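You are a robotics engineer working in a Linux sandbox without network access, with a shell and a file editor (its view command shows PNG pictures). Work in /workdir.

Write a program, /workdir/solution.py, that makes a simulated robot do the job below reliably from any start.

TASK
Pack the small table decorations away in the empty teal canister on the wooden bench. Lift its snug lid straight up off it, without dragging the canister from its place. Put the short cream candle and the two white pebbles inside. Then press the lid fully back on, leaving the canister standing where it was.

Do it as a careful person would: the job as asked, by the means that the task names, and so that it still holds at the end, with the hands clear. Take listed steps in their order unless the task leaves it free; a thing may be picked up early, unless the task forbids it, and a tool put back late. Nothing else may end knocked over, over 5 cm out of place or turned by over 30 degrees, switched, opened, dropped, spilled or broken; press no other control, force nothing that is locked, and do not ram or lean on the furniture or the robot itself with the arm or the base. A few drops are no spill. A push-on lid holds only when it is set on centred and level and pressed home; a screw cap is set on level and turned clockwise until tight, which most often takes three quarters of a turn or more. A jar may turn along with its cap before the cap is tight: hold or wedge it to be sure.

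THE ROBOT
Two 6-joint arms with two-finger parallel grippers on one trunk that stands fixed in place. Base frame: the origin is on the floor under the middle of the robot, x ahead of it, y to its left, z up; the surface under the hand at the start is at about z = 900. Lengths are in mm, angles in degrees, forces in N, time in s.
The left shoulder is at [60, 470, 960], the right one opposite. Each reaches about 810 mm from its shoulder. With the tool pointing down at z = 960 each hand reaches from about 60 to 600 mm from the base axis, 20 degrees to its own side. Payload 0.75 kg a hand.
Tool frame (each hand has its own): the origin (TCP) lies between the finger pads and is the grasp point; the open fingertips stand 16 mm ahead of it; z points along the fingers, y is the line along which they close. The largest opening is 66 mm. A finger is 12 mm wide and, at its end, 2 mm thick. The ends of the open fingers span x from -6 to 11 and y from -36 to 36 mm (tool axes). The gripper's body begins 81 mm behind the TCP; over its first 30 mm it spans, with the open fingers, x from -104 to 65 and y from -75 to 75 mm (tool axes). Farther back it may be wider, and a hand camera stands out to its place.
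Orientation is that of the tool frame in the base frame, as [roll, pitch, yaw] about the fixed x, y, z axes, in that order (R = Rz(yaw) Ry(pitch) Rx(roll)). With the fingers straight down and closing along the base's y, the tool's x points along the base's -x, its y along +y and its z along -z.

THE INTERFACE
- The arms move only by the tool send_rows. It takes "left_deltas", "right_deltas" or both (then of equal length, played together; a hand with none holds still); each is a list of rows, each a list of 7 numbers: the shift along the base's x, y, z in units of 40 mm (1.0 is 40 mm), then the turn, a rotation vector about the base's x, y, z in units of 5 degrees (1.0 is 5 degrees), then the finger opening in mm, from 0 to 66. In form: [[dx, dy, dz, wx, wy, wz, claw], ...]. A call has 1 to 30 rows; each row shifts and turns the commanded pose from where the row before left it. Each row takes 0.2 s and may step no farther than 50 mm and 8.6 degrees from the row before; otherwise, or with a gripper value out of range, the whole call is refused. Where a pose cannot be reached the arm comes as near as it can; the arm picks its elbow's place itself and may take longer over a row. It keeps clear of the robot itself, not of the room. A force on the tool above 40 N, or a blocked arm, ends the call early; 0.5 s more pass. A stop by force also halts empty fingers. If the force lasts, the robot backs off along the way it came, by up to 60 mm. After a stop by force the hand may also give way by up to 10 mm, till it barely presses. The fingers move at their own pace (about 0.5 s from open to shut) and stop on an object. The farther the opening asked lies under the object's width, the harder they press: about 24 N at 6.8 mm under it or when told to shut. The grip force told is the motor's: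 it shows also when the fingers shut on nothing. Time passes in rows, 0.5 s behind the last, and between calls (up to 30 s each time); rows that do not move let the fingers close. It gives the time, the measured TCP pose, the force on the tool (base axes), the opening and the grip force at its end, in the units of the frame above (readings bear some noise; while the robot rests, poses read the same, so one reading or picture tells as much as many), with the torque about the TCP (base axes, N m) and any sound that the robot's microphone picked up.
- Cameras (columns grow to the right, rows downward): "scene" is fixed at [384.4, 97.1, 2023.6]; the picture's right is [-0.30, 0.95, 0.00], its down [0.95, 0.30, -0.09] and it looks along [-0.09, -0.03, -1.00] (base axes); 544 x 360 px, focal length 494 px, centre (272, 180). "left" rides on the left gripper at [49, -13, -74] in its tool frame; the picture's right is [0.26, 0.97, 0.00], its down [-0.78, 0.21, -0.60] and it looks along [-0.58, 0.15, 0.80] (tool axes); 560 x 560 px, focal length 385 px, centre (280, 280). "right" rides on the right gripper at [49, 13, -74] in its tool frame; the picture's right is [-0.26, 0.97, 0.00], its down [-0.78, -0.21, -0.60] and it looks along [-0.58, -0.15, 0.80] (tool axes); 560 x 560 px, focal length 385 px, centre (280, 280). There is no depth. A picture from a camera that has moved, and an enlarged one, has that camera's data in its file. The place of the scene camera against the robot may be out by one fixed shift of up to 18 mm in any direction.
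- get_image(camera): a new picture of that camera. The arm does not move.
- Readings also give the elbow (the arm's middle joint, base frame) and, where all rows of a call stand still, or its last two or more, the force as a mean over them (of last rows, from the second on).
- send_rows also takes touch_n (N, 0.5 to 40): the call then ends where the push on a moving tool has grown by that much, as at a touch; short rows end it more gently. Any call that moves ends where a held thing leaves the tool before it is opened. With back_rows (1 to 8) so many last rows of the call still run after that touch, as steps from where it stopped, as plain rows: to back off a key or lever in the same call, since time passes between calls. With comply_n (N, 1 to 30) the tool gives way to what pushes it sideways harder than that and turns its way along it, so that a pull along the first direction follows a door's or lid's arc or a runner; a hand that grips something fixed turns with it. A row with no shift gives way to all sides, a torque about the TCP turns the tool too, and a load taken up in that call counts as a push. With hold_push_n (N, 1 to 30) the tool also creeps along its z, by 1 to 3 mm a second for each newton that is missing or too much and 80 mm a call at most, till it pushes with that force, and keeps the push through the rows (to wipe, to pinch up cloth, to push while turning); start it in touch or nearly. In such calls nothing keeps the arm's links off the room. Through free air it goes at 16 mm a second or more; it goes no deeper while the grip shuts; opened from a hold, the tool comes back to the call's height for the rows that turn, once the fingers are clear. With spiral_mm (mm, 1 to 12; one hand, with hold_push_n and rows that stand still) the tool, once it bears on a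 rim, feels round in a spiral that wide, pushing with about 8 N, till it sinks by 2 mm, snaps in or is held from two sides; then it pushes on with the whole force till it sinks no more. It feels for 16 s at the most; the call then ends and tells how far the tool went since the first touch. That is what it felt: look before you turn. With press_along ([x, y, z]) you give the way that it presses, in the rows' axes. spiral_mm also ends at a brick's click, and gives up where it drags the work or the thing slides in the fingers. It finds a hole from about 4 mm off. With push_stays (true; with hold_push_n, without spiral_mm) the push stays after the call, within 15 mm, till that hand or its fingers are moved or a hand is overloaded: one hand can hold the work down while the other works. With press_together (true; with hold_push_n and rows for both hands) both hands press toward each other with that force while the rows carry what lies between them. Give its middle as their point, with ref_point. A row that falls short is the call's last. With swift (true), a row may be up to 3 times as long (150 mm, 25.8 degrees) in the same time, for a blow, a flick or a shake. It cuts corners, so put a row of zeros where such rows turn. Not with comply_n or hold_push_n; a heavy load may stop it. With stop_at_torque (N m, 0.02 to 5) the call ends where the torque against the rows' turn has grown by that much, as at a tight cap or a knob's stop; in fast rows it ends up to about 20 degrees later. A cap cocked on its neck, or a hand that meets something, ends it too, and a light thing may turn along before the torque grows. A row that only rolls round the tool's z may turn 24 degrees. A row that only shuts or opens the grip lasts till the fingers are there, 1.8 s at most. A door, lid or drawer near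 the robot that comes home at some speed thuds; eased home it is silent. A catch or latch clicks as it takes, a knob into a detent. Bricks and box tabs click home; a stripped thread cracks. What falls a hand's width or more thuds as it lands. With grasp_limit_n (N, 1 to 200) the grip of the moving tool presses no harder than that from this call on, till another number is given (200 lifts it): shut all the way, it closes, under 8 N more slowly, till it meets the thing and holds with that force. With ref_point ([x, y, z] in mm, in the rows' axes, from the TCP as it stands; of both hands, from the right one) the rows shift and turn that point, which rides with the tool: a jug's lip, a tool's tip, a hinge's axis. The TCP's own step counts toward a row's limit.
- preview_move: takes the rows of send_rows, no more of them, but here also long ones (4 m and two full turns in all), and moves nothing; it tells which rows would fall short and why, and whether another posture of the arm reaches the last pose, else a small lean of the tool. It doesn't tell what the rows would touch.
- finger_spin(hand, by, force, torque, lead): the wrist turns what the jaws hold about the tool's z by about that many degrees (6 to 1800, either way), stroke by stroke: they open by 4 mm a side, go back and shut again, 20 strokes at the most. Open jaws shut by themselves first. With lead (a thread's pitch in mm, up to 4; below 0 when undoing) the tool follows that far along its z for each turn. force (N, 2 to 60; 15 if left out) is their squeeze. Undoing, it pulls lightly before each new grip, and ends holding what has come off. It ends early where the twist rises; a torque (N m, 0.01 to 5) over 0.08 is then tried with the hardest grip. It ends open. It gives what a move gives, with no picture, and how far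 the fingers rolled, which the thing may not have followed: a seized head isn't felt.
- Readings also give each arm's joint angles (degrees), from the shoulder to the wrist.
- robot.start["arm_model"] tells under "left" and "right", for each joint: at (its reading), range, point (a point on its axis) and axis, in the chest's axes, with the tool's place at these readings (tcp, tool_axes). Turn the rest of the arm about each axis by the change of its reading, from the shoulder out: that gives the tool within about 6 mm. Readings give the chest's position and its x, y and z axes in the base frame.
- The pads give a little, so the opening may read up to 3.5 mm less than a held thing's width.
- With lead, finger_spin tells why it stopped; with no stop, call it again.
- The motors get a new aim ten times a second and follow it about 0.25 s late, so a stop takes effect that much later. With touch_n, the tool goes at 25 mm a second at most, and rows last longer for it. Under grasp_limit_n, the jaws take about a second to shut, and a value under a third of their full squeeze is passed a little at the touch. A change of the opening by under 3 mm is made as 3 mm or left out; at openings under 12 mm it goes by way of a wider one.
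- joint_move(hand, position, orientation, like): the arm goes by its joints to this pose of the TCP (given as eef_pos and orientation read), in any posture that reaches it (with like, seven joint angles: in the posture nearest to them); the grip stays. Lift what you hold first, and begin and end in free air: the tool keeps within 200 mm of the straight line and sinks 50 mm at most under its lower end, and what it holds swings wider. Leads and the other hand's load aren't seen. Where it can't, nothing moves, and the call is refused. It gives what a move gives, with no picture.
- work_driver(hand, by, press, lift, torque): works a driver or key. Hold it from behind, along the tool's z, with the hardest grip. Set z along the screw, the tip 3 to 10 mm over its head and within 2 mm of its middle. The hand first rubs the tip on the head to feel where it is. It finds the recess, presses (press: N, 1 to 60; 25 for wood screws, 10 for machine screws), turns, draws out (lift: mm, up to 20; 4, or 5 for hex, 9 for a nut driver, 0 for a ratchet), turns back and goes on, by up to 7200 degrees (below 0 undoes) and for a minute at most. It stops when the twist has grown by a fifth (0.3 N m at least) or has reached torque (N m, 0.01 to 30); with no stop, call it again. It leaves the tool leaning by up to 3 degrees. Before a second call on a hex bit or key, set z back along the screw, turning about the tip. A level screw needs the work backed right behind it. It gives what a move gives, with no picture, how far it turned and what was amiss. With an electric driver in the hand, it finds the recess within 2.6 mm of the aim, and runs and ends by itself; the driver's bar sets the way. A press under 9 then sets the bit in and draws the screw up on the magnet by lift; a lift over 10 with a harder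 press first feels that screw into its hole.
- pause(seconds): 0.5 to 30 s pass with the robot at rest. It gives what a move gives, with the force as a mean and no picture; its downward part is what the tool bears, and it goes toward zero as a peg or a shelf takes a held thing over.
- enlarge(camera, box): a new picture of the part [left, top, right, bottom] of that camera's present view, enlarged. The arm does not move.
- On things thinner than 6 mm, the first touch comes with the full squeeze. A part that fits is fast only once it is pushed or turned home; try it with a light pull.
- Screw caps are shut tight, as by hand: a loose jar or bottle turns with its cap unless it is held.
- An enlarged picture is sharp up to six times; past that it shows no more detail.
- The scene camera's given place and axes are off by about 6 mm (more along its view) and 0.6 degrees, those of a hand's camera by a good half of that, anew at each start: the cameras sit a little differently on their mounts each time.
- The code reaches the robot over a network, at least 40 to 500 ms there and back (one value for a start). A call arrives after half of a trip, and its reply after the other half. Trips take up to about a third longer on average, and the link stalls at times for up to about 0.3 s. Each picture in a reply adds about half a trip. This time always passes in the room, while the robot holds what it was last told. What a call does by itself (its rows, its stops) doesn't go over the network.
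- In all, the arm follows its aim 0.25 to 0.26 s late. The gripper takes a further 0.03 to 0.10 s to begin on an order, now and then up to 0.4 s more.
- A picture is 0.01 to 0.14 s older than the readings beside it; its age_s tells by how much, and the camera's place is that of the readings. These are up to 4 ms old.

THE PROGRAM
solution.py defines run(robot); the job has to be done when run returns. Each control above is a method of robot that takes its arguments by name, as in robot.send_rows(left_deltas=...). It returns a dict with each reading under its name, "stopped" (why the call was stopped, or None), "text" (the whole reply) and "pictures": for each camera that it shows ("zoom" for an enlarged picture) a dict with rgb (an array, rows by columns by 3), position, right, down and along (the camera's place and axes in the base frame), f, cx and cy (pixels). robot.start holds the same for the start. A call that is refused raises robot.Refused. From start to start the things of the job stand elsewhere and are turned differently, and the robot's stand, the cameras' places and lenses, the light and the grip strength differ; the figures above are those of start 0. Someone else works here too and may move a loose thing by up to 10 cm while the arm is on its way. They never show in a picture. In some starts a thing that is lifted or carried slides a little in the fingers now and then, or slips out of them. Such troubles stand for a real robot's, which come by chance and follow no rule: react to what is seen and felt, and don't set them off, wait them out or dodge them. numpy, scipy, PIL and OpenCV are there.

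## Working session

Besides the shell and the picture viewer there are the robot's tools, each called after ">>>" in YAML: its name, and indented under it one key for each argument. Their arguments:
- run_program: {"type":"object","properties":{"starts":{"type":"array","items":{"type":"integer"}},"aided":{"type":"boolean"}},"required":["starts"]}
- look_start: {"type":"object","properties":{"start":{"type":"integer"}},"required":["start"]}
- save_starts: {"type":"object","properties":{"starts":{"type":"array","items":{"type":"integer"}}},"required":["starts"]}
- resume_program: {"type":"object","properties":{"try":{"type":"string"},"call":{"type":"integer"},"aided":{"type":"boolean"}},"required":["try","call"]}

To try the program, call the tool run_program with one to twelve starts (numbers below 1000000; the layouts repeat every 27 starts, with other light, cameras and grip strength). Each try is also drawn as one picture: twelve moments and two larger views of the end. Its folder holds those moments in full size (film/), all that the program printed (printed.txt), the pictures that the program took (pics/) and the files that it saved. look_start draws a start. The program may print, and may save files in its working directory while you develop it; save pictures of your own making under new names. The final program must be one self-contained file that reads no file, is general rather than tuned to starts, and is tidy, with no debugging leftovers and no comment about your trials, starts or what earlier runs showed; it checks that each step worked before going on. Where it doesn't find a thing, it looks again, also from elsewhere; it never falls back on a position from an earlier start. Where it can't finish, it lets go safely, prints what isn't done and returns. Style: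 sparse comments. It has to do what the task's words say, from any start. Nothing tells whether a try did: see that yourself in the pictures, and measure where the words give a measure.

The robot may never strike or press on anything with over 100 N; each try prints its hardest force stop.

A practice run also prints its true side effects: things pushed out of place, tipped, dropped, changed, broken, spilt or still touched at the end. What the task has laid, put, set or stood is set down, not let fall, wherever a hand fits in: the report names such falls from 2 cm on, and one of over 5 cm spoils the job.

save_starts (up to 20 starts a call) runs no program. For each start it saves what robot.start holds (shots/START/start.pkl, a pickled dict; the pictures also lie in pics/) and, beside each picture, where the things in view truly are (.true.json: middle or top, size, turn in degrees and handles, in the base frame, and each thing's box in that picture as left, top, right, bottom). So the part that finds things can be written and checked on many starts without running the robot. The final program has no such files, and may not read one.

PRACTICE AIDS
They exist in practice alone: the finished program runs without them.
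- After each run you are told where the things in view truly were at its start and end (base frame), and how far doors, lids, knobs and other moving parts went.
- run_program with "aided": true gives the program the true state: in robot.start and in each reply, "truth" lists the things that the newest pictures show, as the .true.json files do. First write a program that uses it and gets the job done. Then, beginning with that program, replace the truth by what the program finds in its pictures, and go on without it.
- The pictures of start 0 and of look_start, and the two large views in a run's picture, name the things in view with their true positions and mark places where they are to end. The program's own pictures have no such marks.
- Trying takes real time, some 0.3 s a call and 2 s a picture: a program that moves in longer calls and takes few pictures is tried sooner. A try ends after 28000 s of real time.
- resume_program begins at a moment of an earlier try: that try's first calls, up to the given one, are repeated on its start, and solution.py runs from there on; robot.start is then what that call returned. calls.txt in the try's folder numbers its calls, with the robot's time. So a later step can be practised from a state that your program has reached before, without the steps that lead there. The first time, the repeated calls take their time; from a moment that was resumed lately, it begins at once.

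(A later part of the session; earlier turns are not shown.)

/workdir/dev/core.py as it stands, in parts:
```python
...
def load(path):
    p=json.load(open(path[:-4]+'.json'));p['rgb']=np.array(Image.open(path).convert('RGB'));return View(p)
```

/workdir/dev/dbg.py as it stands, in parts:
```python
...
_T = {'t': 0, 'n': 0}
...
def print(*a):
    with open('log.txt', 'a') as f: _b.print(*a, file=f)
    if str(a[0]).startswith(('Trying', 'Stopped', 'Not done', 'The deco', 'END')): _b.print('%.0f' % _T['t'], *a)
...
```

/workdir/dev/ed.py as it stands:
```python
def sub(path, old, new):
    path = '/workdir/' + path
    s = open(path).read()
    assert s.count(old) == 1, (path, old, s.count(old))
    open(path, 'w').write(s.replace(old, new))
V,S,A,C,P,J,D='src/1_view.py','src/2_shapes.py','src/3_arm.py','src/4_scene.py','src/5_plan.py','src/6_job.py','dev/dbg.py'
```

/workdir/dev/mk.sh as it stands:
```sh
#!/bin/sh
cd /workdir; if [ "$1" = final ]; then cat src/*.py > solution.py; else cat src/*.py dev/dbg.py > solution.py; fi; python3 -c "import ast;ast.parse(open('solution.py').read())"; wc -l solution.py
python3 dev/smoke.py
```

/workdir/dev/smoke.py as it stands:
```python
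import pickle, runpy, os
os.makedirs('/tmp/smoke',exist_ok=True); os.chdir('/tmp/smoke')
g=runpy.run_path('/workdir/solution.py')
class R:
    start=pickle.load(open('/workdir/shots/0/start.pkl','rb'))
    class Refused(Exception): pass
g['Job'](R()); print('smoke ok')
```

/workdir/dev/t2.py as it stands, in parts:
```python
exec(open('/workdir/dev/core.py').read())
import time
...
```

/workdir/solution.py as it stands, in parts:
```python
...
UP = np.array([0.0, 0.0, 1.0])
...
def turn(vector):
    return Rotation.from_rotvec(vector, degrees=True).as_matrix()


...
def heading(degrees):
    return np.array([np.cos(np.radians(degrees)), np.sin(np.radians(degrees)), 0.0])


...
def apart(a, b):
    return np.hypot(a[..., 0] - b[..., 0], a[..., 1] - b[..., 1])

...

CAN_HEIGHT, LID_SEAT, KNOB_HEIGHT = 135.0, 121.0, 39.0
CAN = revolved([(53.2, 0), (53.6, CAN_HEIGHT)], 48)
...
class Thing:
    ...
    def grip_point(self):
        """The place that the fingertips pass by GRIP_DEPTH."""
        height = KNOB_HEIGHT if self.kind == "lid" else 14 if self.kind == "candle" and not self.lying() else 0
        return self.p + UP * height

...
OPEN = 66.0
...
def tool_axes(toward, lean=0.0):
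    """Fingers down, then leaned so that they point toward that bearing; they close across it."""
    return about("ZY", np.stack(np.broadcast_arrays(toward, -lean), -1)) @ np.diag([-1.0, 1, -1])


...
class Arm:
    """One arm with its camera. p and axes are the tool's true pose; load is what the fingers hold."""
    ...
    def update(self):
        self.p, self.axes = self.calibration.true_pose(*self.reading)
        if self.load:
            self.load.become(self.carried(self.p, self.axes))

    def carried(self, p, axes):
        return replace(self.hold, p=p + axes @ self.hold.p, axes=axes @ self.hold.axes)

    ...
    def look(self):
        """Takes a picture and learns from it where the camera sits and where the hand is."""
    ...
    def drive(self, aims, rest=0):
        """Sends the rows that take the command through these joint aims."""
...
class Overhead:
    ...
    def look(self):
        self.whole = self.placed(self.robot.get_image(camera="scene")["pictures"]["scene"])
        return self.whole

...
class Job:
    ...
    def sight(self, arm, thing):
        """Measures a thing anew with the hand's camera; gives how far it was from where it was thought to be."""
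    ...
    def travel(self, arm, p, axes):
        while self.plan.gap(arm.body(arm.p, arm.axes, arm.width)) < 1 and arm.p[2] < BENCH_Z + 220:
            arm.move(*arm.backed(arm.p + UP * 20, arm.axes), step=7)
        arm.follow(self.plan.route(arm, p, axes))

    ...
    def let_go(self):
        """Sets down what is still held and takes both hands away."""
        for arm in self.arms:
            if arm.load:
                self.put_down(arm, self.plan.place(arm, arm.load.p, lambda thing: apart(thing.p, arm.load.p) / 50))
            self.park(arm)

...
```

View /tmp/a.png

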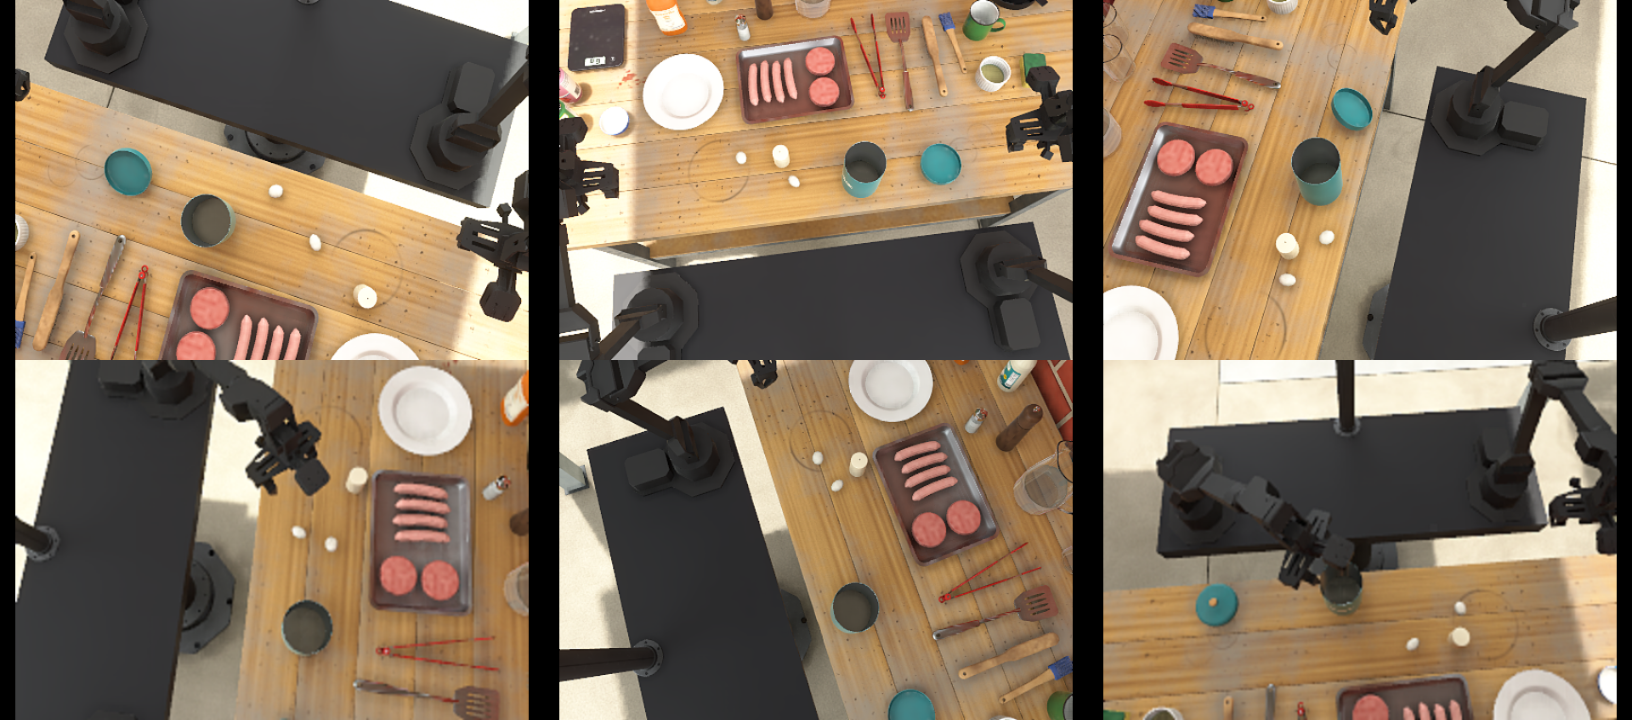

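```bash
cd /workdir && grep -n -B8 -A3 "left the tool" runs/016_start12/printed.txt | cut -c1-170 | head -30; echo; sed -n '/drop at 35/,$p' runs/026_start4/log.txt | cut -c1-170 | head -30
```

```text
66- 363.2 survey canister [ 288.1 -147.9  900. ] m0.65 | lid [ 327.2 -336.3  900. ] m1.00
67- 367.4   sight#18 right canister [ 286.7 -149.3  903.7] m1.00 d [-1.4 -1.4  3.7] reg[ 0.1  0.1 -0.1]
68- 369.5   sight#19 right canister [ 287.2 -148.9  903.1] m1.00 d [ 0.5  0.3 -0.5] reg[-0.  0. -0.]
69- 373.6   sight#20 right lid [ 327.  -335.8  899.2] m1.00 d [-0.2  0.5 -0.8] reg[-0.1 -0.2  0.1]
70- 376.0   sight#21 right lid [ 327.  -336.4  900.4] m1.00 d [-0.1 -0.7  1.2] reg[-0.2  0.  -0.1]
71- 384.9    lower to [ 329.4 -335.4  950. ] off [ 0.4 -0.2 -1.2] 972.6/7 965.0/6 959.7/7 953.8/8 948.8/6
72- 386.3 set_grip 0 -> 19.8 z947.5
73- 388.5 pick right lid w19.8 c0.0 p[ 329.9 -336.5  973.3] swing0 lean-0
74: 390.7    >> [] stopped in row 5 (right hand): the held thing left the tool; the commanded pose is now the measured one p [ 330.8 -336.5 1047.2] w 0.0
75-Trying again: the lid slipped out of the fingers.
76- 424.2 survey canister [ 288.  -148.1  900. ] m0.71 | lid [ 329.9 -340.1  900. ] m1.00
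77- 428.4   sight#22 right canister [ 286.8 -149.5  903.4] m1.00 d [-1.2 -1.5  3.4] reg[ 0.  0. -0.]

Trying: drop at 35.75314530462048 [ 357.   -93.6 1087.7]
 105.2    >> ['heard: thud']  p [ 356.9  -92.  1138. ] w 49.7
 105.2 set_grip 50 -> 49.7 z1138.0
Trying again: dropped on purpose.
 118.0 survey lid [ 350.9 -404.9  900. ] m0.93 | canister [350.5 -57.4 900. ] m0.56
 127.0   sight#9 right canister [352.4 -58.8 903.7] m1.00 d [ 1.9 -1.4  3.7] reg[-0.   0.1 -0.1]
 129.9   sight#10 right canister [352.3 -57.7 903.5] m0.98 d [-0.   1.1 -0.2] reg[ 0.  -0.  -0.1]
 136.5   sight#11 right lid [ 351.3 -404.7  899.6] m0.97 d [ 0.4  0.2 -0.4] reg[-0.5 -0.9 -0. ]
 139.8   sight#12 right lid [ 350.5 -405.6  900.8] m0.97 d [-0.8 -1.   1.2] reg[ 0.1  0.4 -0.3]
 151.5    lower to [ 350.3 -405.7  950.7] off [-0.  -1.2 -0.5] 978.2 972.0 968.7 963.3 959.2 953.9 950.2
 153.4 set_grip 0 -> 19.8 z949.3
 159.2 pick right lid w19.8 c0.0 p[ 349.9 -406.9  990.8] swing-10 lean15
 162.7    >> ['heard: thud'] stopped in row 9 (right hand): the held thing left the tool; the commanded pose is now the measured one p [ 348.3 -397.2 1134.3] w 0.0
 164.6 set_grip 20 -> 20.2 z1134.4
Trying again: the lid slipped out of the fingers.
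 167.9 survey lid [ 347.8 -420.8  900. ] m0.95 | canister [350.5 -57.4 900. ] m0.55
 176.8   sight#13 right canister [352.5 -58.8 903.5] m1.00 d [ 2.  -1.4  3.5] reg[ 0.   0.1 -0. ]
 179.8   sight#14 right canister [352.1 -57.9 903.6] m0.96 d [-0.4  0.9  0.1] reg[-0.  -0.  -0.1]
 186.6   sight#15 right lid [ 347.8 -420.6  899.5] m0.97 d [ 0.   0.2 -0.5] reg[ 0.2 -0.3  0.2]
 189.9   sight#16 right lid [ 347.8 -420.9  900.3] m0.96 d [-0.1 -0.4  0.8] reg[-0.   0.1 -0. ]
 201.9    lower to [ 347.6 -421.   950.2] off [ 0.5 -0.2  0.6] 975.7 969.9 967.3 963.6 958.8 954.6 950.8
 203.8 set_grip 0 -> 19.8 z950.2
 209.4 pick right lid w19.8 c0.0 p[ 347.1 -421.2  992.4] swing9 lean15
 217.9   held#17 lid [ 353.   -59.4 1061.3] m0.90 dhold [-0.8 -0.2  0.4] tilt [ 0.   0.1 -0. ]  reg[-0.2 -0.2 -0.3]
 232.7    lower to [ 351.6  -58.3 1079.6] off [-1.  -0.9 -3.7] 1100.5 1097.3 1095.3 1091.9 1088.7 1085.3 1083.4 1081.0 1076.0
 234.0    >> ['heard: snap']  p [ 350.9  -60.3 1073.7] w 19.8
 234.0    push 2 moved [ 0.3 -1.1 -2.3] lid z 1023.6792676874336
 236.8 set_grip 36 -> 35.6 z1073.7
 238.1    push 4 moved [-0.2 -2.3 -7. ] lid z 
 239.4    push 6 moved [-0.1 -2.3 -7.3] lid z 
```

```bash
cd /workdir && cat > /tmp/e.py <<'E'
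import sys; sys.path.insert(0,'/workdir/dev')
from ed import *
sub(S,'CAN_HEIGHT, LID_SEAT, KNOB_HEIGHT = 135.0, 121.0, 39.0','CAN_HEIGHT, LID_SEAT = 135.0, 121.0')
sub(S,'height = KNOB_HEIGHT if self.kind','height = 34.5 if self.kind')
E
python3 /tmp/e.py; grep -n KNOB src/*.py dev/dbg.py; cat > dev/e17.py <<'E'

# experiment: items are dropped near the canister's mouth
_DROPS = {}
_f2 = Arm.follow
def _follow2(self, path):
    job = _T['job']
    if self.load and _DROPS.get(self.load.kind) and len(path) > 2:
        c = [self.carried(*q).p for q in path]
        d = [apart(q, job.canister.p) + max(q[2] - 1060, 0) * 0 for q in c]
        want = _DROPS[self.load.kind][0]
        k = int(np.argmin(abs(np.array(d) - want))) if want else len(path) - 1
        if (want and abs(d[k] - want) < 9) or (not want and c[-1][2] < 1035 and d[-1] < 40):
            _DROPS[self.load.kind].pop(0)
            _f2(self, path[:k + 1])
            print('Trying: drop', self.load.kind, 'at %.0f' % apart(self.load.p, job.canister.p), self.load.p)
            self.grip = self.width + 8; self.drive([], 3)
            self.grip = 0; self.drive([], 3)
    _f2(self, path)
Arm.follow = _follow2
_do = Job.do
def _do2(self):
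    _T['job'] = self
    r = np.random.default_rng()
    _DROPS.update(candle=[r.choice([0, 40, 55, 65])], pebble=[r.choice([45, 55, 65]), 0])
    _do(self)
Job.do = _do2
E
dev/mk.sh && cat dev/e17.py >> solution.py
```

```text
1314 solution.py
smoke ok
```

>>> run_program:
  starts: [1,3,5,12,16,18]

```text
start 1: the program ran to its end; ended at 567 s after 354 calls; force stops 0; side effects: pebble on the floor; picture: runs/027_start1/film.png
truly, at the start (base frame, mm): canister middle [460.0, -49.0, 967.0], turned -162.0 degrees; candle middle [567.0, 165.0, 934.0], turned 51.0 degrees; pebble middle [546.0, 86.0, 910.0], turned 38.0 degrees; pebble middle [488.0, 114.0, 911.0], turned -174.0 degrees
truly, at the end (base frame, mm): canister middle [460.0, -49.0, 967.0], turned -162.0 degrees
truly, parts that move: fifth drink can ring pull turns from 0 (shut) to 100 (open) degrees: -0 at the start, -0 to -0 on the way, -0 at the end
126 Trying: drop candle at 63 [ 384.9  -36.  1117.5]
131 Trying again: the candle slipped out of the fingers.
308 Trying: drop pebble at 61 [ 445.9 -112.8 1078.3]
312 Trying again: the pebble slipped out of the fingers.
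442 Trying: drop pebble at 27 [ 445.8  -26.1 1012.6]
447 Trying again: the pebble slipped out of the fingers.
567 The decorations are packed and the lid is on.
567 END t 566.7 cpu 69

start 3: the program ran to its end; ended at 1273 s after 573 calls; force stops 0; side effects: none; picture: runs/027_start3/film.png
truly, at the start (base frame, mm): canister middle [415.0, -9.0, 967.0], turned 157.0 degrees; candle middle [388.0, 309.0, 934.0], turned 169.0 degrees; pebble middle [411.0, 238.0, 910.0], turned -39.0 degrees; pebble middle [420.0, 115.0, 911.0], turned -40.0 degrees; ramekin middle [590.0, -450.0, 923.0], turned -90.0 degrees; sponge middle [590.0, -580.0, 916.0]; dip dish middle [580.0, 670.0, 915.0], turned -90.0 degrees; dinner plate middle [650.0, 470.0, 912.0], turned -90.0 degrees
truly, at the end (base frame, mm): canister middle [418.0, -10.0, 967.0], turned 155.0 degrees; candle middle [444.0, -18.0, 938.0], turned 161.0 degrees; pebble middle [417.0, -41.0, 920.0], turned -61.0 degrees; lid middle [411.0, -194.0, 922.0], turned 142.0 degrees; ramekin middle [590.0, -450.0, 923.0], turned -90.0 degrees; sponge middle [590.0, -580.0, 916.0]; dip dish middle [580.0, 670.0, 915.0], turned -90.0 degrees; dinner plate middle [650.0, 470.0, 912.0], turned -90.0 degrees
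truly, parts that move: burger sauce bottle flip lid turns from 0 (shut) to 150 (open) degrees: -0 at the start, -0 to -0 on the way, -0 at the end; sixth drink can ring pull turns from 0 (shut) to 100 (open) degrees: -0 at the start, -0 to -0 on the way, -0 at the end; kitchen scale tare button slides from 0 (shut) to 2 (open) mm: -0 at the start, -0 to -0 on the way, -0 at the end
97 Trying: drop candle at 25 [ 433.2  -20.7 1032.1]
103 Trying again: the candle slipped out of the fingers.
168 Trying again: the candle is not where it was.
228 Trying again: the candle is not where it was.
286 Trying again: the candle is not where it was.
370 Trying: drop pebble at 70 [ 383.2   54.4 1097.1]
375 Trying again: the pebble slipped out of the fingers.
434 Trying again: the candle is not where it was.
525 Trying: drop pebble at 29 [ 431.2  -31.7 1011.1]
530 Trying again: the pebble slipped out of the fingers.
640 Trying again: the candle is not where it was.
811 Trying again: the candle is not where it was.
870 Trying again: the candle is not where it was.
929 Trying again: the candle is not where it was.
988 Trying again: the candle is not where it was.
1045 Trying again: the candle is not where it was.
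1102 Trying again: the candle is not where it was.
1161 Trying again: a candle is not to be seen.
1216 Trying again: a candle is not to be seen.
1273 Stopped: a candle is not to be seen.
1273 Not done: a candle is not in the canister; the lid is not pressed back on.
1273 END t 1273.0 cpu 290

start 5: the program ran to its end; ended at 479 s after 301 calls; force stops 0; side effects: none; picture: runs/027_start5/film.png
truly, at the start (base frame, mm): canister middle [422.0, -128.0, 967.0], turned 120.0 degrees; candle middle [416.0, 28.0, 934.0], turned 55.0 degrees; pebble middle [487.0, 71.0, 910.0], turned -77.0 degrees; pebble middle [322.0, 98.0, 911.0], turned 160.0 degrees; lid middle [422.0, -128.0, 1043.0], turned 120.0 degrees; dip dish middle [580.0, 570.0, 915.0], turned -90.0 degrees; ramekin middle [590.0, -550.0, 923.0], turned -90.0 degrees; fifth drink can ring pull middle [595.0, 702.0, 1014.0], turned to -0.0 degrees (shut 0.0, open 100.0); drink can middle [590.0, 700.0, 958.0], turned -70.0 degrees; sponge middle [590.0, -680.0, 916.0]; dinner plate middle [650.0, 370.0, 912.0], turned -90.0 degrees
truly, at the end (base frame, mm): canister middle [421.0, -128.0, 967.0], turned 120.0 degrees; pebble middle [428.0, -99.0, 914.0], turned -118.0 degrees; dip dish middle [580.0, 570.0, 915.0], turned -90.0 degrees; ramekin middle [590.0, -550.0, 923.0], turned -90.0 degrees; lid middle [421.0, -128.0, 1043.0], turned 110.0 degrees; sponge middle [590.0, -680.0, 916.0]; dinner plate middle [650.0, 370.0, 912.0], turned -90.0 degrees
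truly, parts that move: fifth drink can ring pull turns from 0 (shut) to 100 (open) degrees: -0 at the start, -0 to -0 on the way, -0 at the end; sixth drink can ring pull turns from 0 (shut) to 100 (open) degrees: -0 at the start, -0 to -0 on the way, -0 at the end
88 Trying: drop candle at 24 [ 445.9 -146.1 1031.7]
93 Trying again: the candle slipped out of the fingers.
177 Trying again: the fingers missed the pebble.
215 Trying: drop pebble at 62 [ 440.8 -194.6 1091.9]
219 Trying again: the pebble slipped out of the fingers.
270 Trying: drop pebble at 21 [ 425.7 -113.1 1033.5]
274 Trying again: the pebble slipped out of the fingers.
479 The decorations are packed and the lid is on.
479 END t 478.6 cpu 73

start 12: the program ran to its end; ended at 544 s after 318 calls; force stops 0; side effects: candle on the floor; picture: runs/027_start12/film.png
truly, at the start (base frame, mm): canister middle [299.0, -142.0, 967.0], turned 6.0 degrees; candle middle [378.0, 123.0, 934.0], turned -109.0 degrees; pebble middle [470.0, 69.0, 910.0], turned -119.0 degrees; pebble middle [356.0, 192.0, 911.0], turned -176.0 degrees; lid middle [299.0, -142.0, 1043.0], turned 6.0 degrees; fifth drink can ring pull middle [595.0, 652.0, 1014.0], turned to -0.0 degrees (shut 0.0, open 100.0); dip dish middle [580.0, 520.0, 915.0], turned -90.0 degrees; drink can middle [590.0, 650.0, 958.0], turned -70.0 degrees; ramekin middle [590.0, -600.0, 923.0], turned -90.0 degrees
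truly, at the end (base frame, mm): canister middle [295.0, -140.0, 967.0], turned 7.0 degrees; lid middle [295.0, -140.0, 1043.0], turned 6.0 degrees; dip dish middle [580.0, 520.0, 915.0], turned -90.0 degrees; fifth drink can ring pull middle [595.0, 652.0, 1014.0], turned to -0.0 degrees (shut 0.0, open 100.0); drink can middle [590.0, 650.0, 958.0], turned -70.0 degrees; ramekin middle [590.0, -600.0, 923.0], turned -90.0 degrees
truly, parts that move: fifth drink can ring pull turns from 0 (shut) to 100 (open) degrees: -0 at the start, -0 to -0 on the way, -0 at the end; burger sauce bottle flip lid turns from 0 (shut) to 150 (open) degrees: -0 at the start, -0 to -0 on the way, -0 at the end; sixth drink can ring pull turns from 0 (shut) to 100 (open) degrees: -0 at the start, -0 to -0 on the way, -0 at the end
84 Trying again: the candle slipped out of the fingers.
130 Trying: drop candle at 69 [ 244.1  -87.1 1111.3]
135 Trying again: the candle slipped out of the fingers.
270 Trying: drop pebble at 46 [ 247.9 -175.9 1119.2]
274 Trying again: the pebble slipped out of the fingers.
421 Trying: drop pebble at 5 [ 282.4 -140.5 1019.1]
426 Trying again: the pebble slipped out of the fingers.
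544 The decorations are packed and the lid is on.
544 END t 544.0 cpu 79

start 16: the program ran to its end; ended at 457 s after 234 calls; force stops 0; side effects: pebble is still touched; picture: runs/027_start16/film.png
truly, at the start (base frame, mm): canister middle [335.0, -55.0, 967.0], turned 27.0 degrees; candle middle [432.0, 146.0, 934.0], turned 174.0 degrees; pebble middle [488.0, 20.0, 910.0], turned -127.0 degrees; pebble middle [358.0, 83.0, 911.0], turned -1.0 degrees; fifth drink can ring pull middle [595.0, 652.0, 1014.0], turned to -0.0 degrees (shut 0.0, open 100.0); dip dish middle [580.0, 520.0, 915.0], turned -90.0 degrees; drink can middle [590.0, 650.0, 958.0], turned -70.0 degrees; ramekin middle [590.0, -600.0, 923.0], turned -90.0 degrees; lid middle [335.0, -55.0, 1043.0], turned 27.0 degrees
truly, at the end (base frame, mm): canister middle [334.0, -55.0, 967.0], turned 27.0 degrees; dip dish middle [580.0, 520.0, 915.0], turned -90.0 degrees; fifth drink can ring pull middle [595.0, 652.0, 1014.0], turned to -0.0 degrees (shut 0.0, open 100.0); ramekin middle [590.0, -600.0, 923.0], turned -90.0 degrees; drink can middle [590.0, 650.0, 958.0], turned -70.0 degrees; lid middle [334.0, -55.0, 1043.0], turned 30.0 degrees
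truly, parts that move: fifth drink can ring pull turns from 0 (shut) to 100 (open) degrees: -0 at the start, -0 to -0 on the way, -0 at the end; sixth drink can ring pull turns from 0 (shut) to 100 (open) degrees: -0 at the start, -0 to -0 on the way, -0 at the end
88 Trying: drop candle at 31 [ 358.   -30.9 1113.1]
92 Trying again: the candle slipped out of the fingers.
198 Trying: drop pebble at 67 [ 323.3    3.7 1070. ]
203 Trying again: the pebble slipped out of the fingers.
314 Trying: drop pebble at 24 [ 354.4  -81.8 1035.1]
318 Trying again: the pebble slipped out of the fingers.
457 The decorations are packed and the lid is on.
457 END t 456.9 cpu 72

start 18: the program ran to its end; ended at 483 s after 284 calls; force stops 0; side effects: pebble on the floor; picture: runs/027_start18/film.png
truly, at the start (base frame, mm): canister middle [394.0, -168.0, 967.0], turned -95.0 degrees; candle middle [465.0, 250.0, 934.0], turned 117.0 degrees; pebble middle [392.0, 12.0, 910.0], turned 151.0 degrees; pebble middle [404.0, 143.0, 911.0], turned -106.0 degrees; lid middle [394.0, -168.0, 1043.0], turned -95.0 degrees; dip dish middle [630.0, 570.0, 915.0], turned -90.0 degrees; ramekin middle [640.0, -550.0, 923.0], turned -90.0 degrees; fifth drink can ring pull middle [645.0, 702.0, 1014.0], turned to -0.0 degrees (shut 0.0, open 100.0)
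truly, at the end (base frame, mm): canister middle [393.0, -168.0, 967.0], turned -96.0 degrees; candle middle [183.0, 6.0, 68.0], turned -177.0 degrees; lid middle [393.0, -168.0, 1043.0], turned -85.0 degrees; dip dish middle [630.0, 570.0, 915.0], turned -90.0 degrees; fifth drink can ring pull middle [645.0, 702.0, 1014.0], turned to -0.0 degrees (shut 0.0, open 100.0); drink can middle [640.0, 700.0, 958.0], turned -70.0 degrees; ramekin middle [640.0, -550.0, 923.0], turned -90.0 degrees; dinner plate middle [700.0, 370.0, 912.0], turned -90.0 degrees
truly, parts that move: fifth drink can ring pull turns from 0 (shut) to 100 (open) degrees: -0 at the start, -0 to -0 on the way, -0 at the end
135 Trying: drop candle at 67 [ 382.2  -98.7 1112.5]
140 Trying again: the candle slipped out of the fingers.
226 Trying: drop pebble at 67 [ 386.7  -96.1 1095.9]
231 Trying again: the pebble slipped out of the fingers.
367 Trying: drop pebble at 3 [ 412.3 -156.1 1024.4]
372 Trying again: the pebble slipped out of the fingers.
483 The decorations are packed and the lid is on.
483 END t 483.4 cpu 69
```

```bash
cd /workdir && grep -B8 -m1 "left the tool" runs/027_start12/log.txt | cut -c1-170; awk '$1>76 && $1<86' runs/027_start12/trace.txt | cut -c1-110; echo; grep -B8 -A3 "fingers missed" runs/027_start5/log.txt | cut -c1-170 | head -16; echo; grep -E "survey|sight#" runs/027_start3/log.txt | sed -n '8,14p' | cut -c1-250; grep -h "held#" runs/02[567]_*/log.txt | python3 -c "
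import sys,re
for l in sys.stdin:
    m=re.search(r'dhold \[(.*?)\] tilt \[(.*?)\]',l)
    d=[float(x) for x in m[1].split()];t=[float(x) for x in m[2].split()]
    if max(map(abs,d))>3.5 or max(map(abs,t))>4.5: print(l.strip()[:150])
"
```

```text
  35.9   held#3 lid [ 325.  -334.8  925.7] m0.94 dhold [ 0.8  0.5 -2. ] tilt [-1.3 -0.2  0. ]  reg[-0.3  0.3 -1. ]
  47.2    lower to [ 328.  -334.5  943.7] off [-0.2 -0.3  1.5] 966.5 963.3 959.0 955.3 951.6 946.7 945.5 945.3 945.4 945.4 945.2
  49.6 set_grip 37 -> 36.7 z945.7
  54.7 survey lid [ 325.6 -332.7  900. ] m1.00 | canister [ 281.8 -144.3  900. ] m1.00 | candle [364.7 122.6 930. ] m1.00 | pebble [455.9  66.8 910.5] m1.00 yaw60 sz[35.9
  66.4   sight#4 right candle [363.3 122.1 931.3] m0.98 d [-1.4 -0.5  1.3] reg[-2.5 -0.3 -0.7]
  69.1   sight#5 right candle [363.1 122.5 930.7] m0.90 d [-0.2  0.3 -0.5] reg[ 1.1 -0.4  1.5]
  78.7    lower to [361.1 119.1 954.9] off [-1.1  0.4 -1.3] 978.8 973.1 971.3 966.8 962.2 958.8 956.9 953.7
  80.2 set_grip 0 -> 42.5 z954.6
  82.9    >> [] stopped in row 7 (right hand): the held thing left the tool; the commanded pose is now the measured one p [359.  119.2 984.5] w 0.9
  76.8 r p[360.4 116.3 958.8] F[-15.5 -27.2  -3.8] w65.7 lean34.7 way[-1  1 -1  1 -1 -1] bias[-0.1 -0.6  1.6  
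  77.7 r p[362.2 119.6 956.9] F[ -7.8 -13.6   0.3] w65.7 lean35.1 way[-1  1 -1  1 -1 -1] bias[-0.  -0.8  1.9  
  78.7 r p[360.  119.4 953.7] F[20.4 32.6  2.8] w65.7 lean35.0 way[ 1 -1  1  1 -1 -1] bias[ 0.  -0.9  2.3  0.1
  80.2 r p[359.4 119.6 954.6] F[17.9 31.9  4. ] w42.5 lean35.1 way[ 1 -1  1  1 -1 -1] bias[-0.  -0.8  2.1  0. 
  82.9 r p[359.  119.2 984.5] F[4.1 7.3 2.5] w0.9 lean36.7 way[ 1 -1 -1 -1  1 -1] bias[-0.  -0.8  2.1  0.  -1.
  84.4 r p[358.3 119.  984.1] F[ -9.6 -16.   -6. ] w19.9 lean36.4 way[0 0 0 0 0 0] bias[0. 0. 0. 0. 0. 0.] 
  85.7 r p[357.9 118.3 996.4] F[17.5 30.4  4.8] w19.9 lean38.1 way[ 0 -1  1  0 -1  0] bias[0. 0. 0. 0. 0. 0.] 

Trying: drop candle at 24 [ 445.9 -146.1 1031.7]
  92.6 set_grip 20 -> 20.1 z1052.7
Trying again: the candle slipped out of the fingers.
 150.4 survey lid [ 406.  -324.4  900. ] m1.00 | canister [ 426.3 -134.1  900. ] m1.00 | pebble [489.8  68.3 910.5] m1.00 yaw102 sz[39.2 26.1] | pebble [322.   94.5 910.5
 160.0   sight#9 right pebble [323.6  95.4 910.5] m0.77 yaw171 sz[38.4 31.3] d [1.6 0.9 0. ] reg[0.1 0.1 0.1]
 162.8   sight#10 right pebble [324.4  95.7 910.5] m0.69 yaw163 sz[38.4 31.2] d [0.9 0.3 0. ] reg[ 0.1  0.  -0. ]
 174.3    lower to [322.8  94.5 921.2] off [1.3 2.  6.4] 946.0 942.3 938.9 934.5 929.4 922.7 922.9 923.1 925.2 924.0 927.6
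 175.6 set_grip 58 -> 58.0 z929.1
   !! pick the fingers missed the pebble
Trying again: the fingers missed the pebble.
 184.8 survey lid [ 405.9 -324.4  900. ] m1.00 | canister [ 426.3 -134.2  900. ] m1.00 | pebble [489.8  68.3 910.5] m1.00 yaw102 sz[39.1 26.1] | pebble [322.   94.5 910.5
 193.7   sight#11 right pebble [323.9  95.7 910.5] m0.76 yaw172 sz[38.5 31.3] d [1.9 1.2 0. ] reg[0. 0. 0.]
 196.3   sight#12 right pebble [324.   95.5 910.5] m0.71 yaw167 sz[38.5 31.3] d [ 0.1 -0.2  0. ] reg[0.1 0.  0. ]

 163.1 survey lid [ 411.8 -196.5  900. ] m1.00 | canister [414.4  -8.6 900. ] m0.68 | candle~ [702.1 417.7 922. ] m0.78 | pebble [400.7 241.2 910.5] m1.00 yaw143 sz[37.5 26.2] | pebble [413.1 117.3 910.5] m1.00 yaw146 sz[34.9 29.9]
 168.5   sight#9 left candle~ [702.1 417.7 922. ] m0.78 d [0. 0. 0.] NOREG
 222.1 survey lid [ 411.8 -196.6  900. ] m1.00 | canister [414.4  -8.6 900. ] m0.68 | candle~ [701.  418.5 922. ] m0.73 | pebble [400.8 241.2 910.5] m1.00 yaw143 sz[37.6 26.1] | pebble [413.  117.3 910.5] m1.00 yaw145 sz[35.  29.9]
 227.7   sight#10 left candle~ [701.  418.5 922. ] m0.73 d [0. 0. 0.] NOREG
 280.3 survey lid [ 411.8 -196.6  900. ] m1.00 | canister [414.4  -8.6 900. ] m0.66 | candle~ [699.9 415.3 922. ] m0.74 | pebble [400.7 241.2 910.5] m1.00 yaw143 sz[37.5 26.2] | pebble [413.  117.3 910.5] m1.00 yaw145 sz[34.9 29.9]
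 285.8   sight#11 left candle~ [699.9 415.3 922. ] m0.74 d [0. 0. 0.] NOREG
 345.6 survey lid [ 411.8 -196.6  900. ] m1.00 | canister [414.4  -8.6 900. ] m0.68 | pebble [400.7 241.2 910.5] m1.00 yaw143 sz[37.6 26.2] | pebble [413.1 117.2 910.5] m1.00 yaw145 sz[35. 30.]
120.2   held#10 candle [379.9  99.1 961.9] m0.82 dhold [ 1.3 -0.2 -5.9] tilt [-0.6 -3.2  0.4]  reg[-0.3 -0.   0.7]
36.9   held#3 lid [ 366.8 -249.1  921.3] m0.86 dhold [ 1.4 -0.1  3.6] tilt [-0.3  0.3  0.1]  reg[2.7 0.6 0.3]
128.8   held#10 candle [470.6  -2.5 953.9] m0.74 dhold [ 4.2 -0.1  7.6] tilt [-0.9  6.6  0.4]  reg[0.1 0.4 0.8]
```

```bash
cd /workdir && python3 - <<'E'
import pickle
s=pickle.load(open('shots/0/start.pkl','rb'))
m=s['arm_model']['right']
for j in (m['joints'] if 'joints' in m else m): print(j if not isinstance(j,dict) else (j['at'],j['range']))
E
cat > dev/e18.py <<'E'

# experiment: pictures at the entry and from above the open canister
def _save(view, job, name):
    import pickle
    _T['n'] += 1
    c = job.canister
    pickle.dump(dict(picture=dict(rgb=view.rgb, f=view.f, cx=view.middle[0] + .5, cy=view.middle[1] + .5), position=view.position, axes=view.axes, clear=view.clear, can=c.p, wanted=list(job.wanted)), open('%s%03d.pkl' % (name, _T['n']), 'wb'))
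    cv2.imwrite('%s%03d.jpg' % (name, _T['n']), view.rgb[..., ::-1])
def _peek(self):
    arm = self.right; arm.grip = OPEN
    facing = arm.facing(self.canister.p)
    axes = turn(35 * heading(facing - 90)) @ tool_axes(facing + 160)
    self.travel(arm, self.canister.p + UP * (CAN_HEIGHT + 150) - axes @ arm.camera_place, axes)
    v = arm.look()
    _save(v, self, 'peek'); print('peek', arm.q, 'cam', v.position - self.canister.p, 'axis', v.axes[:, 2], _T['look'])
_pk = Job.pack
def _pack2(self):
    _pk(self)
    self.let_go(); _peek(self)
Job.pack = _pack2
_mv = Arm.move
def _move(self, p, axes, step=18.0):
    job = _T['job']
    if step == 6 and self.load:
        c = replace(job.canister)
        try: job.sight(self, c)
        except Setback: pass
        print('ENTRY', self.load.kind, self.side, 'm%.2f' % c.match, c.p - job.canister.p, _T['look'])
    _mv(self, p, axes, step)
Arm.move = _move
_do = Job.do
def _do2(self):
    _T['job'] = self; _do(self)
Job.do = _do2
E
dev/mk.sh && cat dev/e18.py >> solution.py
```

```text
at
range
point
axis
slides
tcp
tool_axes
1314 solution.py
smoke ok
```

>>> run_program:
  starts: [28,30,33,35,36,39]

```text
start 28: the program ran to its end; ended at 476 s after 300 calls; force stops 0; side effects: none; picture: runs/028_start28/film.png
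truly, at the start (base frame, mm): canister middle [460.0, -49.0, 967.0], turned -162.0 degrees; candle middle [567.0, 165.0, 934.0], turned 51.0 degrees; pebble middle [546.0, 86.0, 910.0], turned 38.0 degrees; pebble middle [488.0, 114.0, 911.0], turned -174.0 degrees
truly, at the end (base frame, mm): canister middle [459.0, -49.0, 967.0], turned -163.0 degrees; candle middle [478.0, -59.0, 938.0], turned -22.0 degrees; pebble middle [450.0, -32.0, 916.0], turned -12.0 degrees; pebble middle [481.0, -21.0, 918.0], turned -24.0 degrees; dip dish middle [680.0, 520.0, 915.0], turned -90.0 degrees
476 The decorations are packed and the lid is on.
476 END t 476.1 cpu 53

start 30: the program ran to its end; ended at 456 s after 280 calls; force stops 0; side effects: none; picture: runs/028_start30/film.png
truly, at the start (base frame, mm): canister middle [415.0, -9.0, 967.0], turned 157.0 degrees; candle middle [388.0, 309.0, 934.0], turned 169.0 degrees; pebble middle [411.0, 238.0, 910.0], turned -39.0 degrees; pebble middle [420.0, 115.0, 911.0], turned -40.0 degrees; ramekin middle [590.0, -450.0, 923.0], turned -90.0 degrees; sponge middle [590.0, -580.0, 916.0]; dip dish middle [580.0, 670.0, 915.0], turned -90.0 degrees; dinner plate middle [650.0, 470.0, 912.0], turned -90.0 degrees
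truly, at the end (base frame, mm): canister middle [415.0, -9.0, 967.0], turned 157.0 degrees; candle middle [403.0, -2.0, 926.0], turned -129.0 degrees; pebble middle [384.0, -30.0, 916.0], turned -53.0 degrees; pebble middle [442.0, 11.0, 917.0], turned 133.0 degrees; ramekin middle [590.0, -450.0, 923.0], turned -90.0 degrees; sponge middle [590.0, -580.0, 916.0]; dinner plate middle [650.0, 470.0, 912.0], turned -90.0 degrees
384 Trying again: the lid slipped out of the fingers.
456 The decorations are packed and the lid is on.
456 END t 456.4 cpu 58

start 33: the program ran to its end; ended at 390 s after 245 calls; force stops 0; side effects: none; picture: runs/028_start33/film.png
truly, at the start (base frame, mm): canister middle [362.0, -14.0, 967.0], turned 95.0 degrees; candle middle [433.0, 89.0, 934.0], turned -21.0 degrees; pebble middle [350.0, 101.0, 910.0], turned -129.0 degrees; pebble middle [271.0, 121.0, 911.0], turned 65.0 degrees; ramekin middle [590.0, -500.0, 923.0], turned -90.0 degrees; dip dish middle [580.0, 620.0, 915.0], turned -90.0 degrees; sponge middle [590.0, -630.0, 916.0]; fifth drink can ring pull middle [595.0, 752.0, 1014.0], turned to -0.0 degrees (shut 0.0, open 100.0); dinner plate middle [650.0, 420.0, 912.0], turned -90.0 degrees; drink can middle [590.0, 750.0, 958.0], turned -70.0 degrees
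truly, at the end (base frame, mm): canister middle [362.0, -14.0, 967.0], turned 95.0 degrees; candle middle [354.0, -21.0, 926.0], turned -78.0 degrees; pebble middle [373.0, -50.0, 917.0], turned -162.0 degrees; pebble middle [372.0, 17.0, 918.0], turned -168.0 degrees; ramekin middle [590.0, -500.0, 923.0], turned -90.0 degrees; sponge middle [590.0, -630.0, 916.0]; dinner plate middle [650.0, 420.0, 912.0], turned -90.0 degrees
truly, parts that move: fifth drink can ring pull turns from 0 (shut) to 100 (open) degrees: -0 at the start, -0 to -0 on the way, -0 at the end
28 Trying again: the fingers missed the lid.
390 The decorations are packed and the lid is on.
390 END t 389.7 cpu 55

start 35: the program ran to its end; ended at 395 s after 237 calls; force stops 0; side effects: none; picture: runs/028_start35/film.png
truly, at the start (base frame, mm): candle middle [435.0, 152.0, 934.0], turned -84.0 degrees; pebble middle [501.0, 88.0, 910.0], turned 25.0 degrees; pebble middle [420.0, 301.0, 911.0], turned -71.0 degrees; lid middle [399.0, -59.0, 1043.0], turned -176.0 degrees
truly, at the end (base frame, mm): canister middle [401.0, -63.0, 967.0], turned -173.0 degrees; candle middle [420.0, -78.0, 938.0], turned -86.0 degrees; pebble middle [410.0, -89.0, 974.0], turned -71.0 degrees; pebble middle [397.0, -41.0, 915.0], turned 101.0 degrees; lid middle [401.0, -63.0, 1043.0], turned -166.0 degrees
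395 The decorations are packed and the lid is on.
395 END t 394.7 cpu 46

start 36: the program ran to its end; ended at 450 s after 294 calls; force stops 0; side effects: none; picture: runs/028_start36/film.png
truly, at the start (base frame, mm): canister middle [489.0, -142.0, 967.0], turned -71.0 degrees; candle middle [586.0, 216.0, 934.0], turned -89.0 degrees; pebble middle [457.0, 81.0, 910.0], turned 156.0 degrees; pebble middle [538.0, 61.0, 911.0], turned -82.0 degrees; lid middle [489.0, -142.0, 1043.0], turned -71.0 degrees
truly, at the end (base frame, mm): canister middle [489.0, -142.0, 967.0], turned -71.0 degrees; candle middle [507.0, -160.0, 938.0], turned 170.0 degrees; pebble middle [507.0, -115.0, 916.0], turned 6.0 degrees; lid middle [489.0, -142.0, 1043.0], turned -59.0 degrees
450 The decorations are packed and the lid is on.
450 END t 450.3 cpu 52

start 39: the program ran to its end; ended at 405 s after 254 calls; force stops 0; side effects: none; picture: runs/028_start39/film.png
truly, at the start (base frame, mm): canister middle [299.0, -142.0, 967.0], turned 6.0 degrees; candle middle [378.0, 123.0, 934.0], turned -109.0 degrees; pebble middle [470.0, 69.0, 910.0], turned -119.0 degrees; pebble middle [356.0, 192.0, 911.0], turned -176.0 degrees; lid middle [299.0, -142.0, 1043.0], turned 6.0 degrees; fifth drink can ring pull middle [595.0, 652.0, 1014.0], turned to -0.0 degrees (shut 0.0, open 100.0); dip dish middle [580.0, 520.0, 915.0], turned -90.0 degrees; drink can middle [590.0, 650.0, 958.0], turned -70.0 degrees; ramekin middle [590.0, -600.0, 923.0], turned -90.0 degrees
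truly, at the end (base frame, mm): canister middle [297.0, -143.0, 967.0], turned 8.0 degrees; pebble middle [308.0, -108.0, 916.0], turned 162.0 degrees; lid middle [297.0, -143.0, 1043.0], turned 7.0 degrees; dip dish middle [580.0, 520.0, 915.0], turned -90.0 degrees; drink can middle [590.0, 650.0, 958.0], turned -70.0 degrees; ramekin middle [590.0, -600.0, 923.0], turned -90.0 degrees; dinner plate middle [650.0, 320.0, 912.0], turned -90.0 degrees
truly, parts that move: fifth drink can ring pull turns from 0 (shut) to 100 (open) degrees: -0 at the start, -0 to -0 on the way, -0 at the end
405 The decorations are packed and the lid is on.
405 END t 405.4 cpu 46
```

```bash
cd /workdir && grep -h -E "ENTRY" runs/028_*/log.txt | cut -c1-100; grep -h "^peek" runs/028_*/log.txt | cut -c1-150 | awk 'NR%3==0'; grep -B5 -A1 "fingers missed the lid" runs/028_start33/log.txt | cut -c1-170 | head -8; grep -B4 "left the tool" runs/028_start30/log.txt | cut -c1-170; python3 - <<'E'
import cv2,numpy as np,glob
fs=sorted(glob.glob('/workdir/runs/028_*/peek*.jpg'))
ims=[cv2.resize(cv2.imread(f)[100:460,100:460],(270,270)) for f in fs]
cv2.imwrite('/tmp/a.png',np.vstack([np.hstack([ims[3*s+k] for s in range(6)]) for k in range(3)]))
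E
```

```text
ENTRY candle right m0.83 [ 4.8  1.2 -0.4] reg[-2.6  0.7 -0.6]
ENTRY pebble right m0.83 [0.1 0.2 0.2] NOREG
ENTRY pebble right m0.90 [0.4 0.3 0.4] NOREG
ENTRY candle left m0.80 [ 0.2 -0.2  0.9] reg[-0.1 -0.2 -0.5]
ENTRY pebble right m1.00 [0.3 0.5 0.6] reg[-0.1  0.  -0.3]
ENTRY pebble left m0.77 [ 0.7 -0.7  4.3] NOREG
ENTRY candle left m1.00 [-1.3 -1.1 -1.6] reg[-3.2  1.  -0.4]
ENTRY pebble right m0.97 [-0.5  0.4 -0. ] reg[ 0.1 -0.   0. ]
ENTRY pebble left m0.73 [ 0.3 -0.6 -0.4] reg[ 0.  0. -0.]
ENTRY candle left m0.53 [0. 0. 0.] reg[ 0.6 -0.4  0.1]
ENTRY pebble right m0.93 [-0.1 -0.   0. ] reg[ 0.2 -0.   0.1]
ENTRY pebble left m0.73 [-0.  -0.1 -0.6] NOREG
ENTRY candle right m0.60 [0. 0. 0.] NOREG
ENTRY pebble right m0.80 [-0.2  0.3 -0. ] NOREG
ENTRY pebble right m0.93 [0. 0. 0.] reg[ 0.1 -0.1 -0.1]
ENTRY candle right m0.53 [ 0.1 -0.2  0. ] reg[-0.1 -0.1  0. ]
ENTRY pebble right m0.94 [0.1 0.3 0.3] reg[ 0.  -0.1  0.1]
ENTRY pebble right m0.87 [ 0.3  0.2 -0.2] NOREG
peek [  49.4   24.2   56.6   -1.9   64.9 -157. ] cam [ -1.9  -3.1 284.6] axis [-0.2  0.3 -0.9] reg[-0.  -0.1 -0.1]
peek [  55.7   24.5   56.4   -4.    64.9 -158.6] cam [  1.1  -5.7 287.7] axis [-0.2  0.3 -0.9] reg[-0.1 -0.1  0.1]
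peek [  60.4   16.9   67.    -3.3   61.2 -155. ] cam [ -1.   -2.2 287.7] axis [-0.2  0.3 -0.9] reg[0. 0. 0.]
peek [  54.8   13.1   72.7   -5.6   57.4 -157.5] cam [  1.1  -2.4 286.8] axis [-0.2  0.3 -0.9] reg[-0. -0. -0.]
peek [  41.    16.9   65.9   -5.3   64.  -155.2] cam [ -1.9  -0.7 285.8] axis [-0.1  0.3 -0.9] reg[ 0.1 -0.   0. ]
peek [  56.7  -10.8  101.4   -2.3   58.3 -152.4] cam [  0.2  -3.3 285.9] axis [-0.2  0.3 -0.9] reg[-0.1  0.1 -0.1]
   0.0 survey lid [ 356.5  -18.1 1021. ] m0.81 | canister [356.5 -18.1 900. ] m0.00 | candle [428.6  87.4 930. ] m0.79 | pebble [263.3 119.4 910.5] m1.00 yaw69 sz[35.  28
  12.7   sight#1 right lid [ 357.2  -17.7 1022.9] m0.96 d [0.8 0.4 1.9] reg[-4.9  5.5 -2. ]
  15.3   sight#2 right lid [ 357.2  -17.9 1023.1] m0.94 d [-0.  -0.2  0.2] reg[ 0.1  0.3 -0.1]
  25.8    lower to [ 356.8  -18.9 1068.5] off [ 0.7 -0.1  5.4] 1094.5 1091.9 1082.4 1080.9 1076.4 1073.5 1070.3 1070.2 1070.1 1069.9 1073.9
  27.0 set_grip 44 -> 44.0 z1074.4
   !! pick the fingers missed the lid
Trying again: the fingers missed the lid.
  49.3 survey lid [ 356.5  -18.1 1021. ] m0.80 | canister [356.5 -18.1 900. ] m0.00 | candle [428.6  87.4 930. ] m0.80 | pebble [263.3 119.4 910.5] m1.00 yaw69 sz[34.9 28
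 364.9   sight#26 right lid [ 353.5 -187.   900.4] m0.98 d [ 0.  -0.5  0.3] reg[ 0.1  0.  -0. ]
 374.6    lower to [ 351.7 -189.4  945.4] off [ 0.7 -0.1  1. ] 969.6 964.9 963.1 956.5 953.4 950.8 946.6 946.4 946.4
 376.1 set_grip 0 -> 19.9 z946.7
 380.6 pick right lid w19.9 c0.0 p[ 351.8 -191.4  987.8] swing10 lean30
 382.9    >> [] stopped in row 6 (right hand): the held thing left the tool; the commanded pose is now the measured one p [ 350.8 -190.9 1079.8] w 0.0
```

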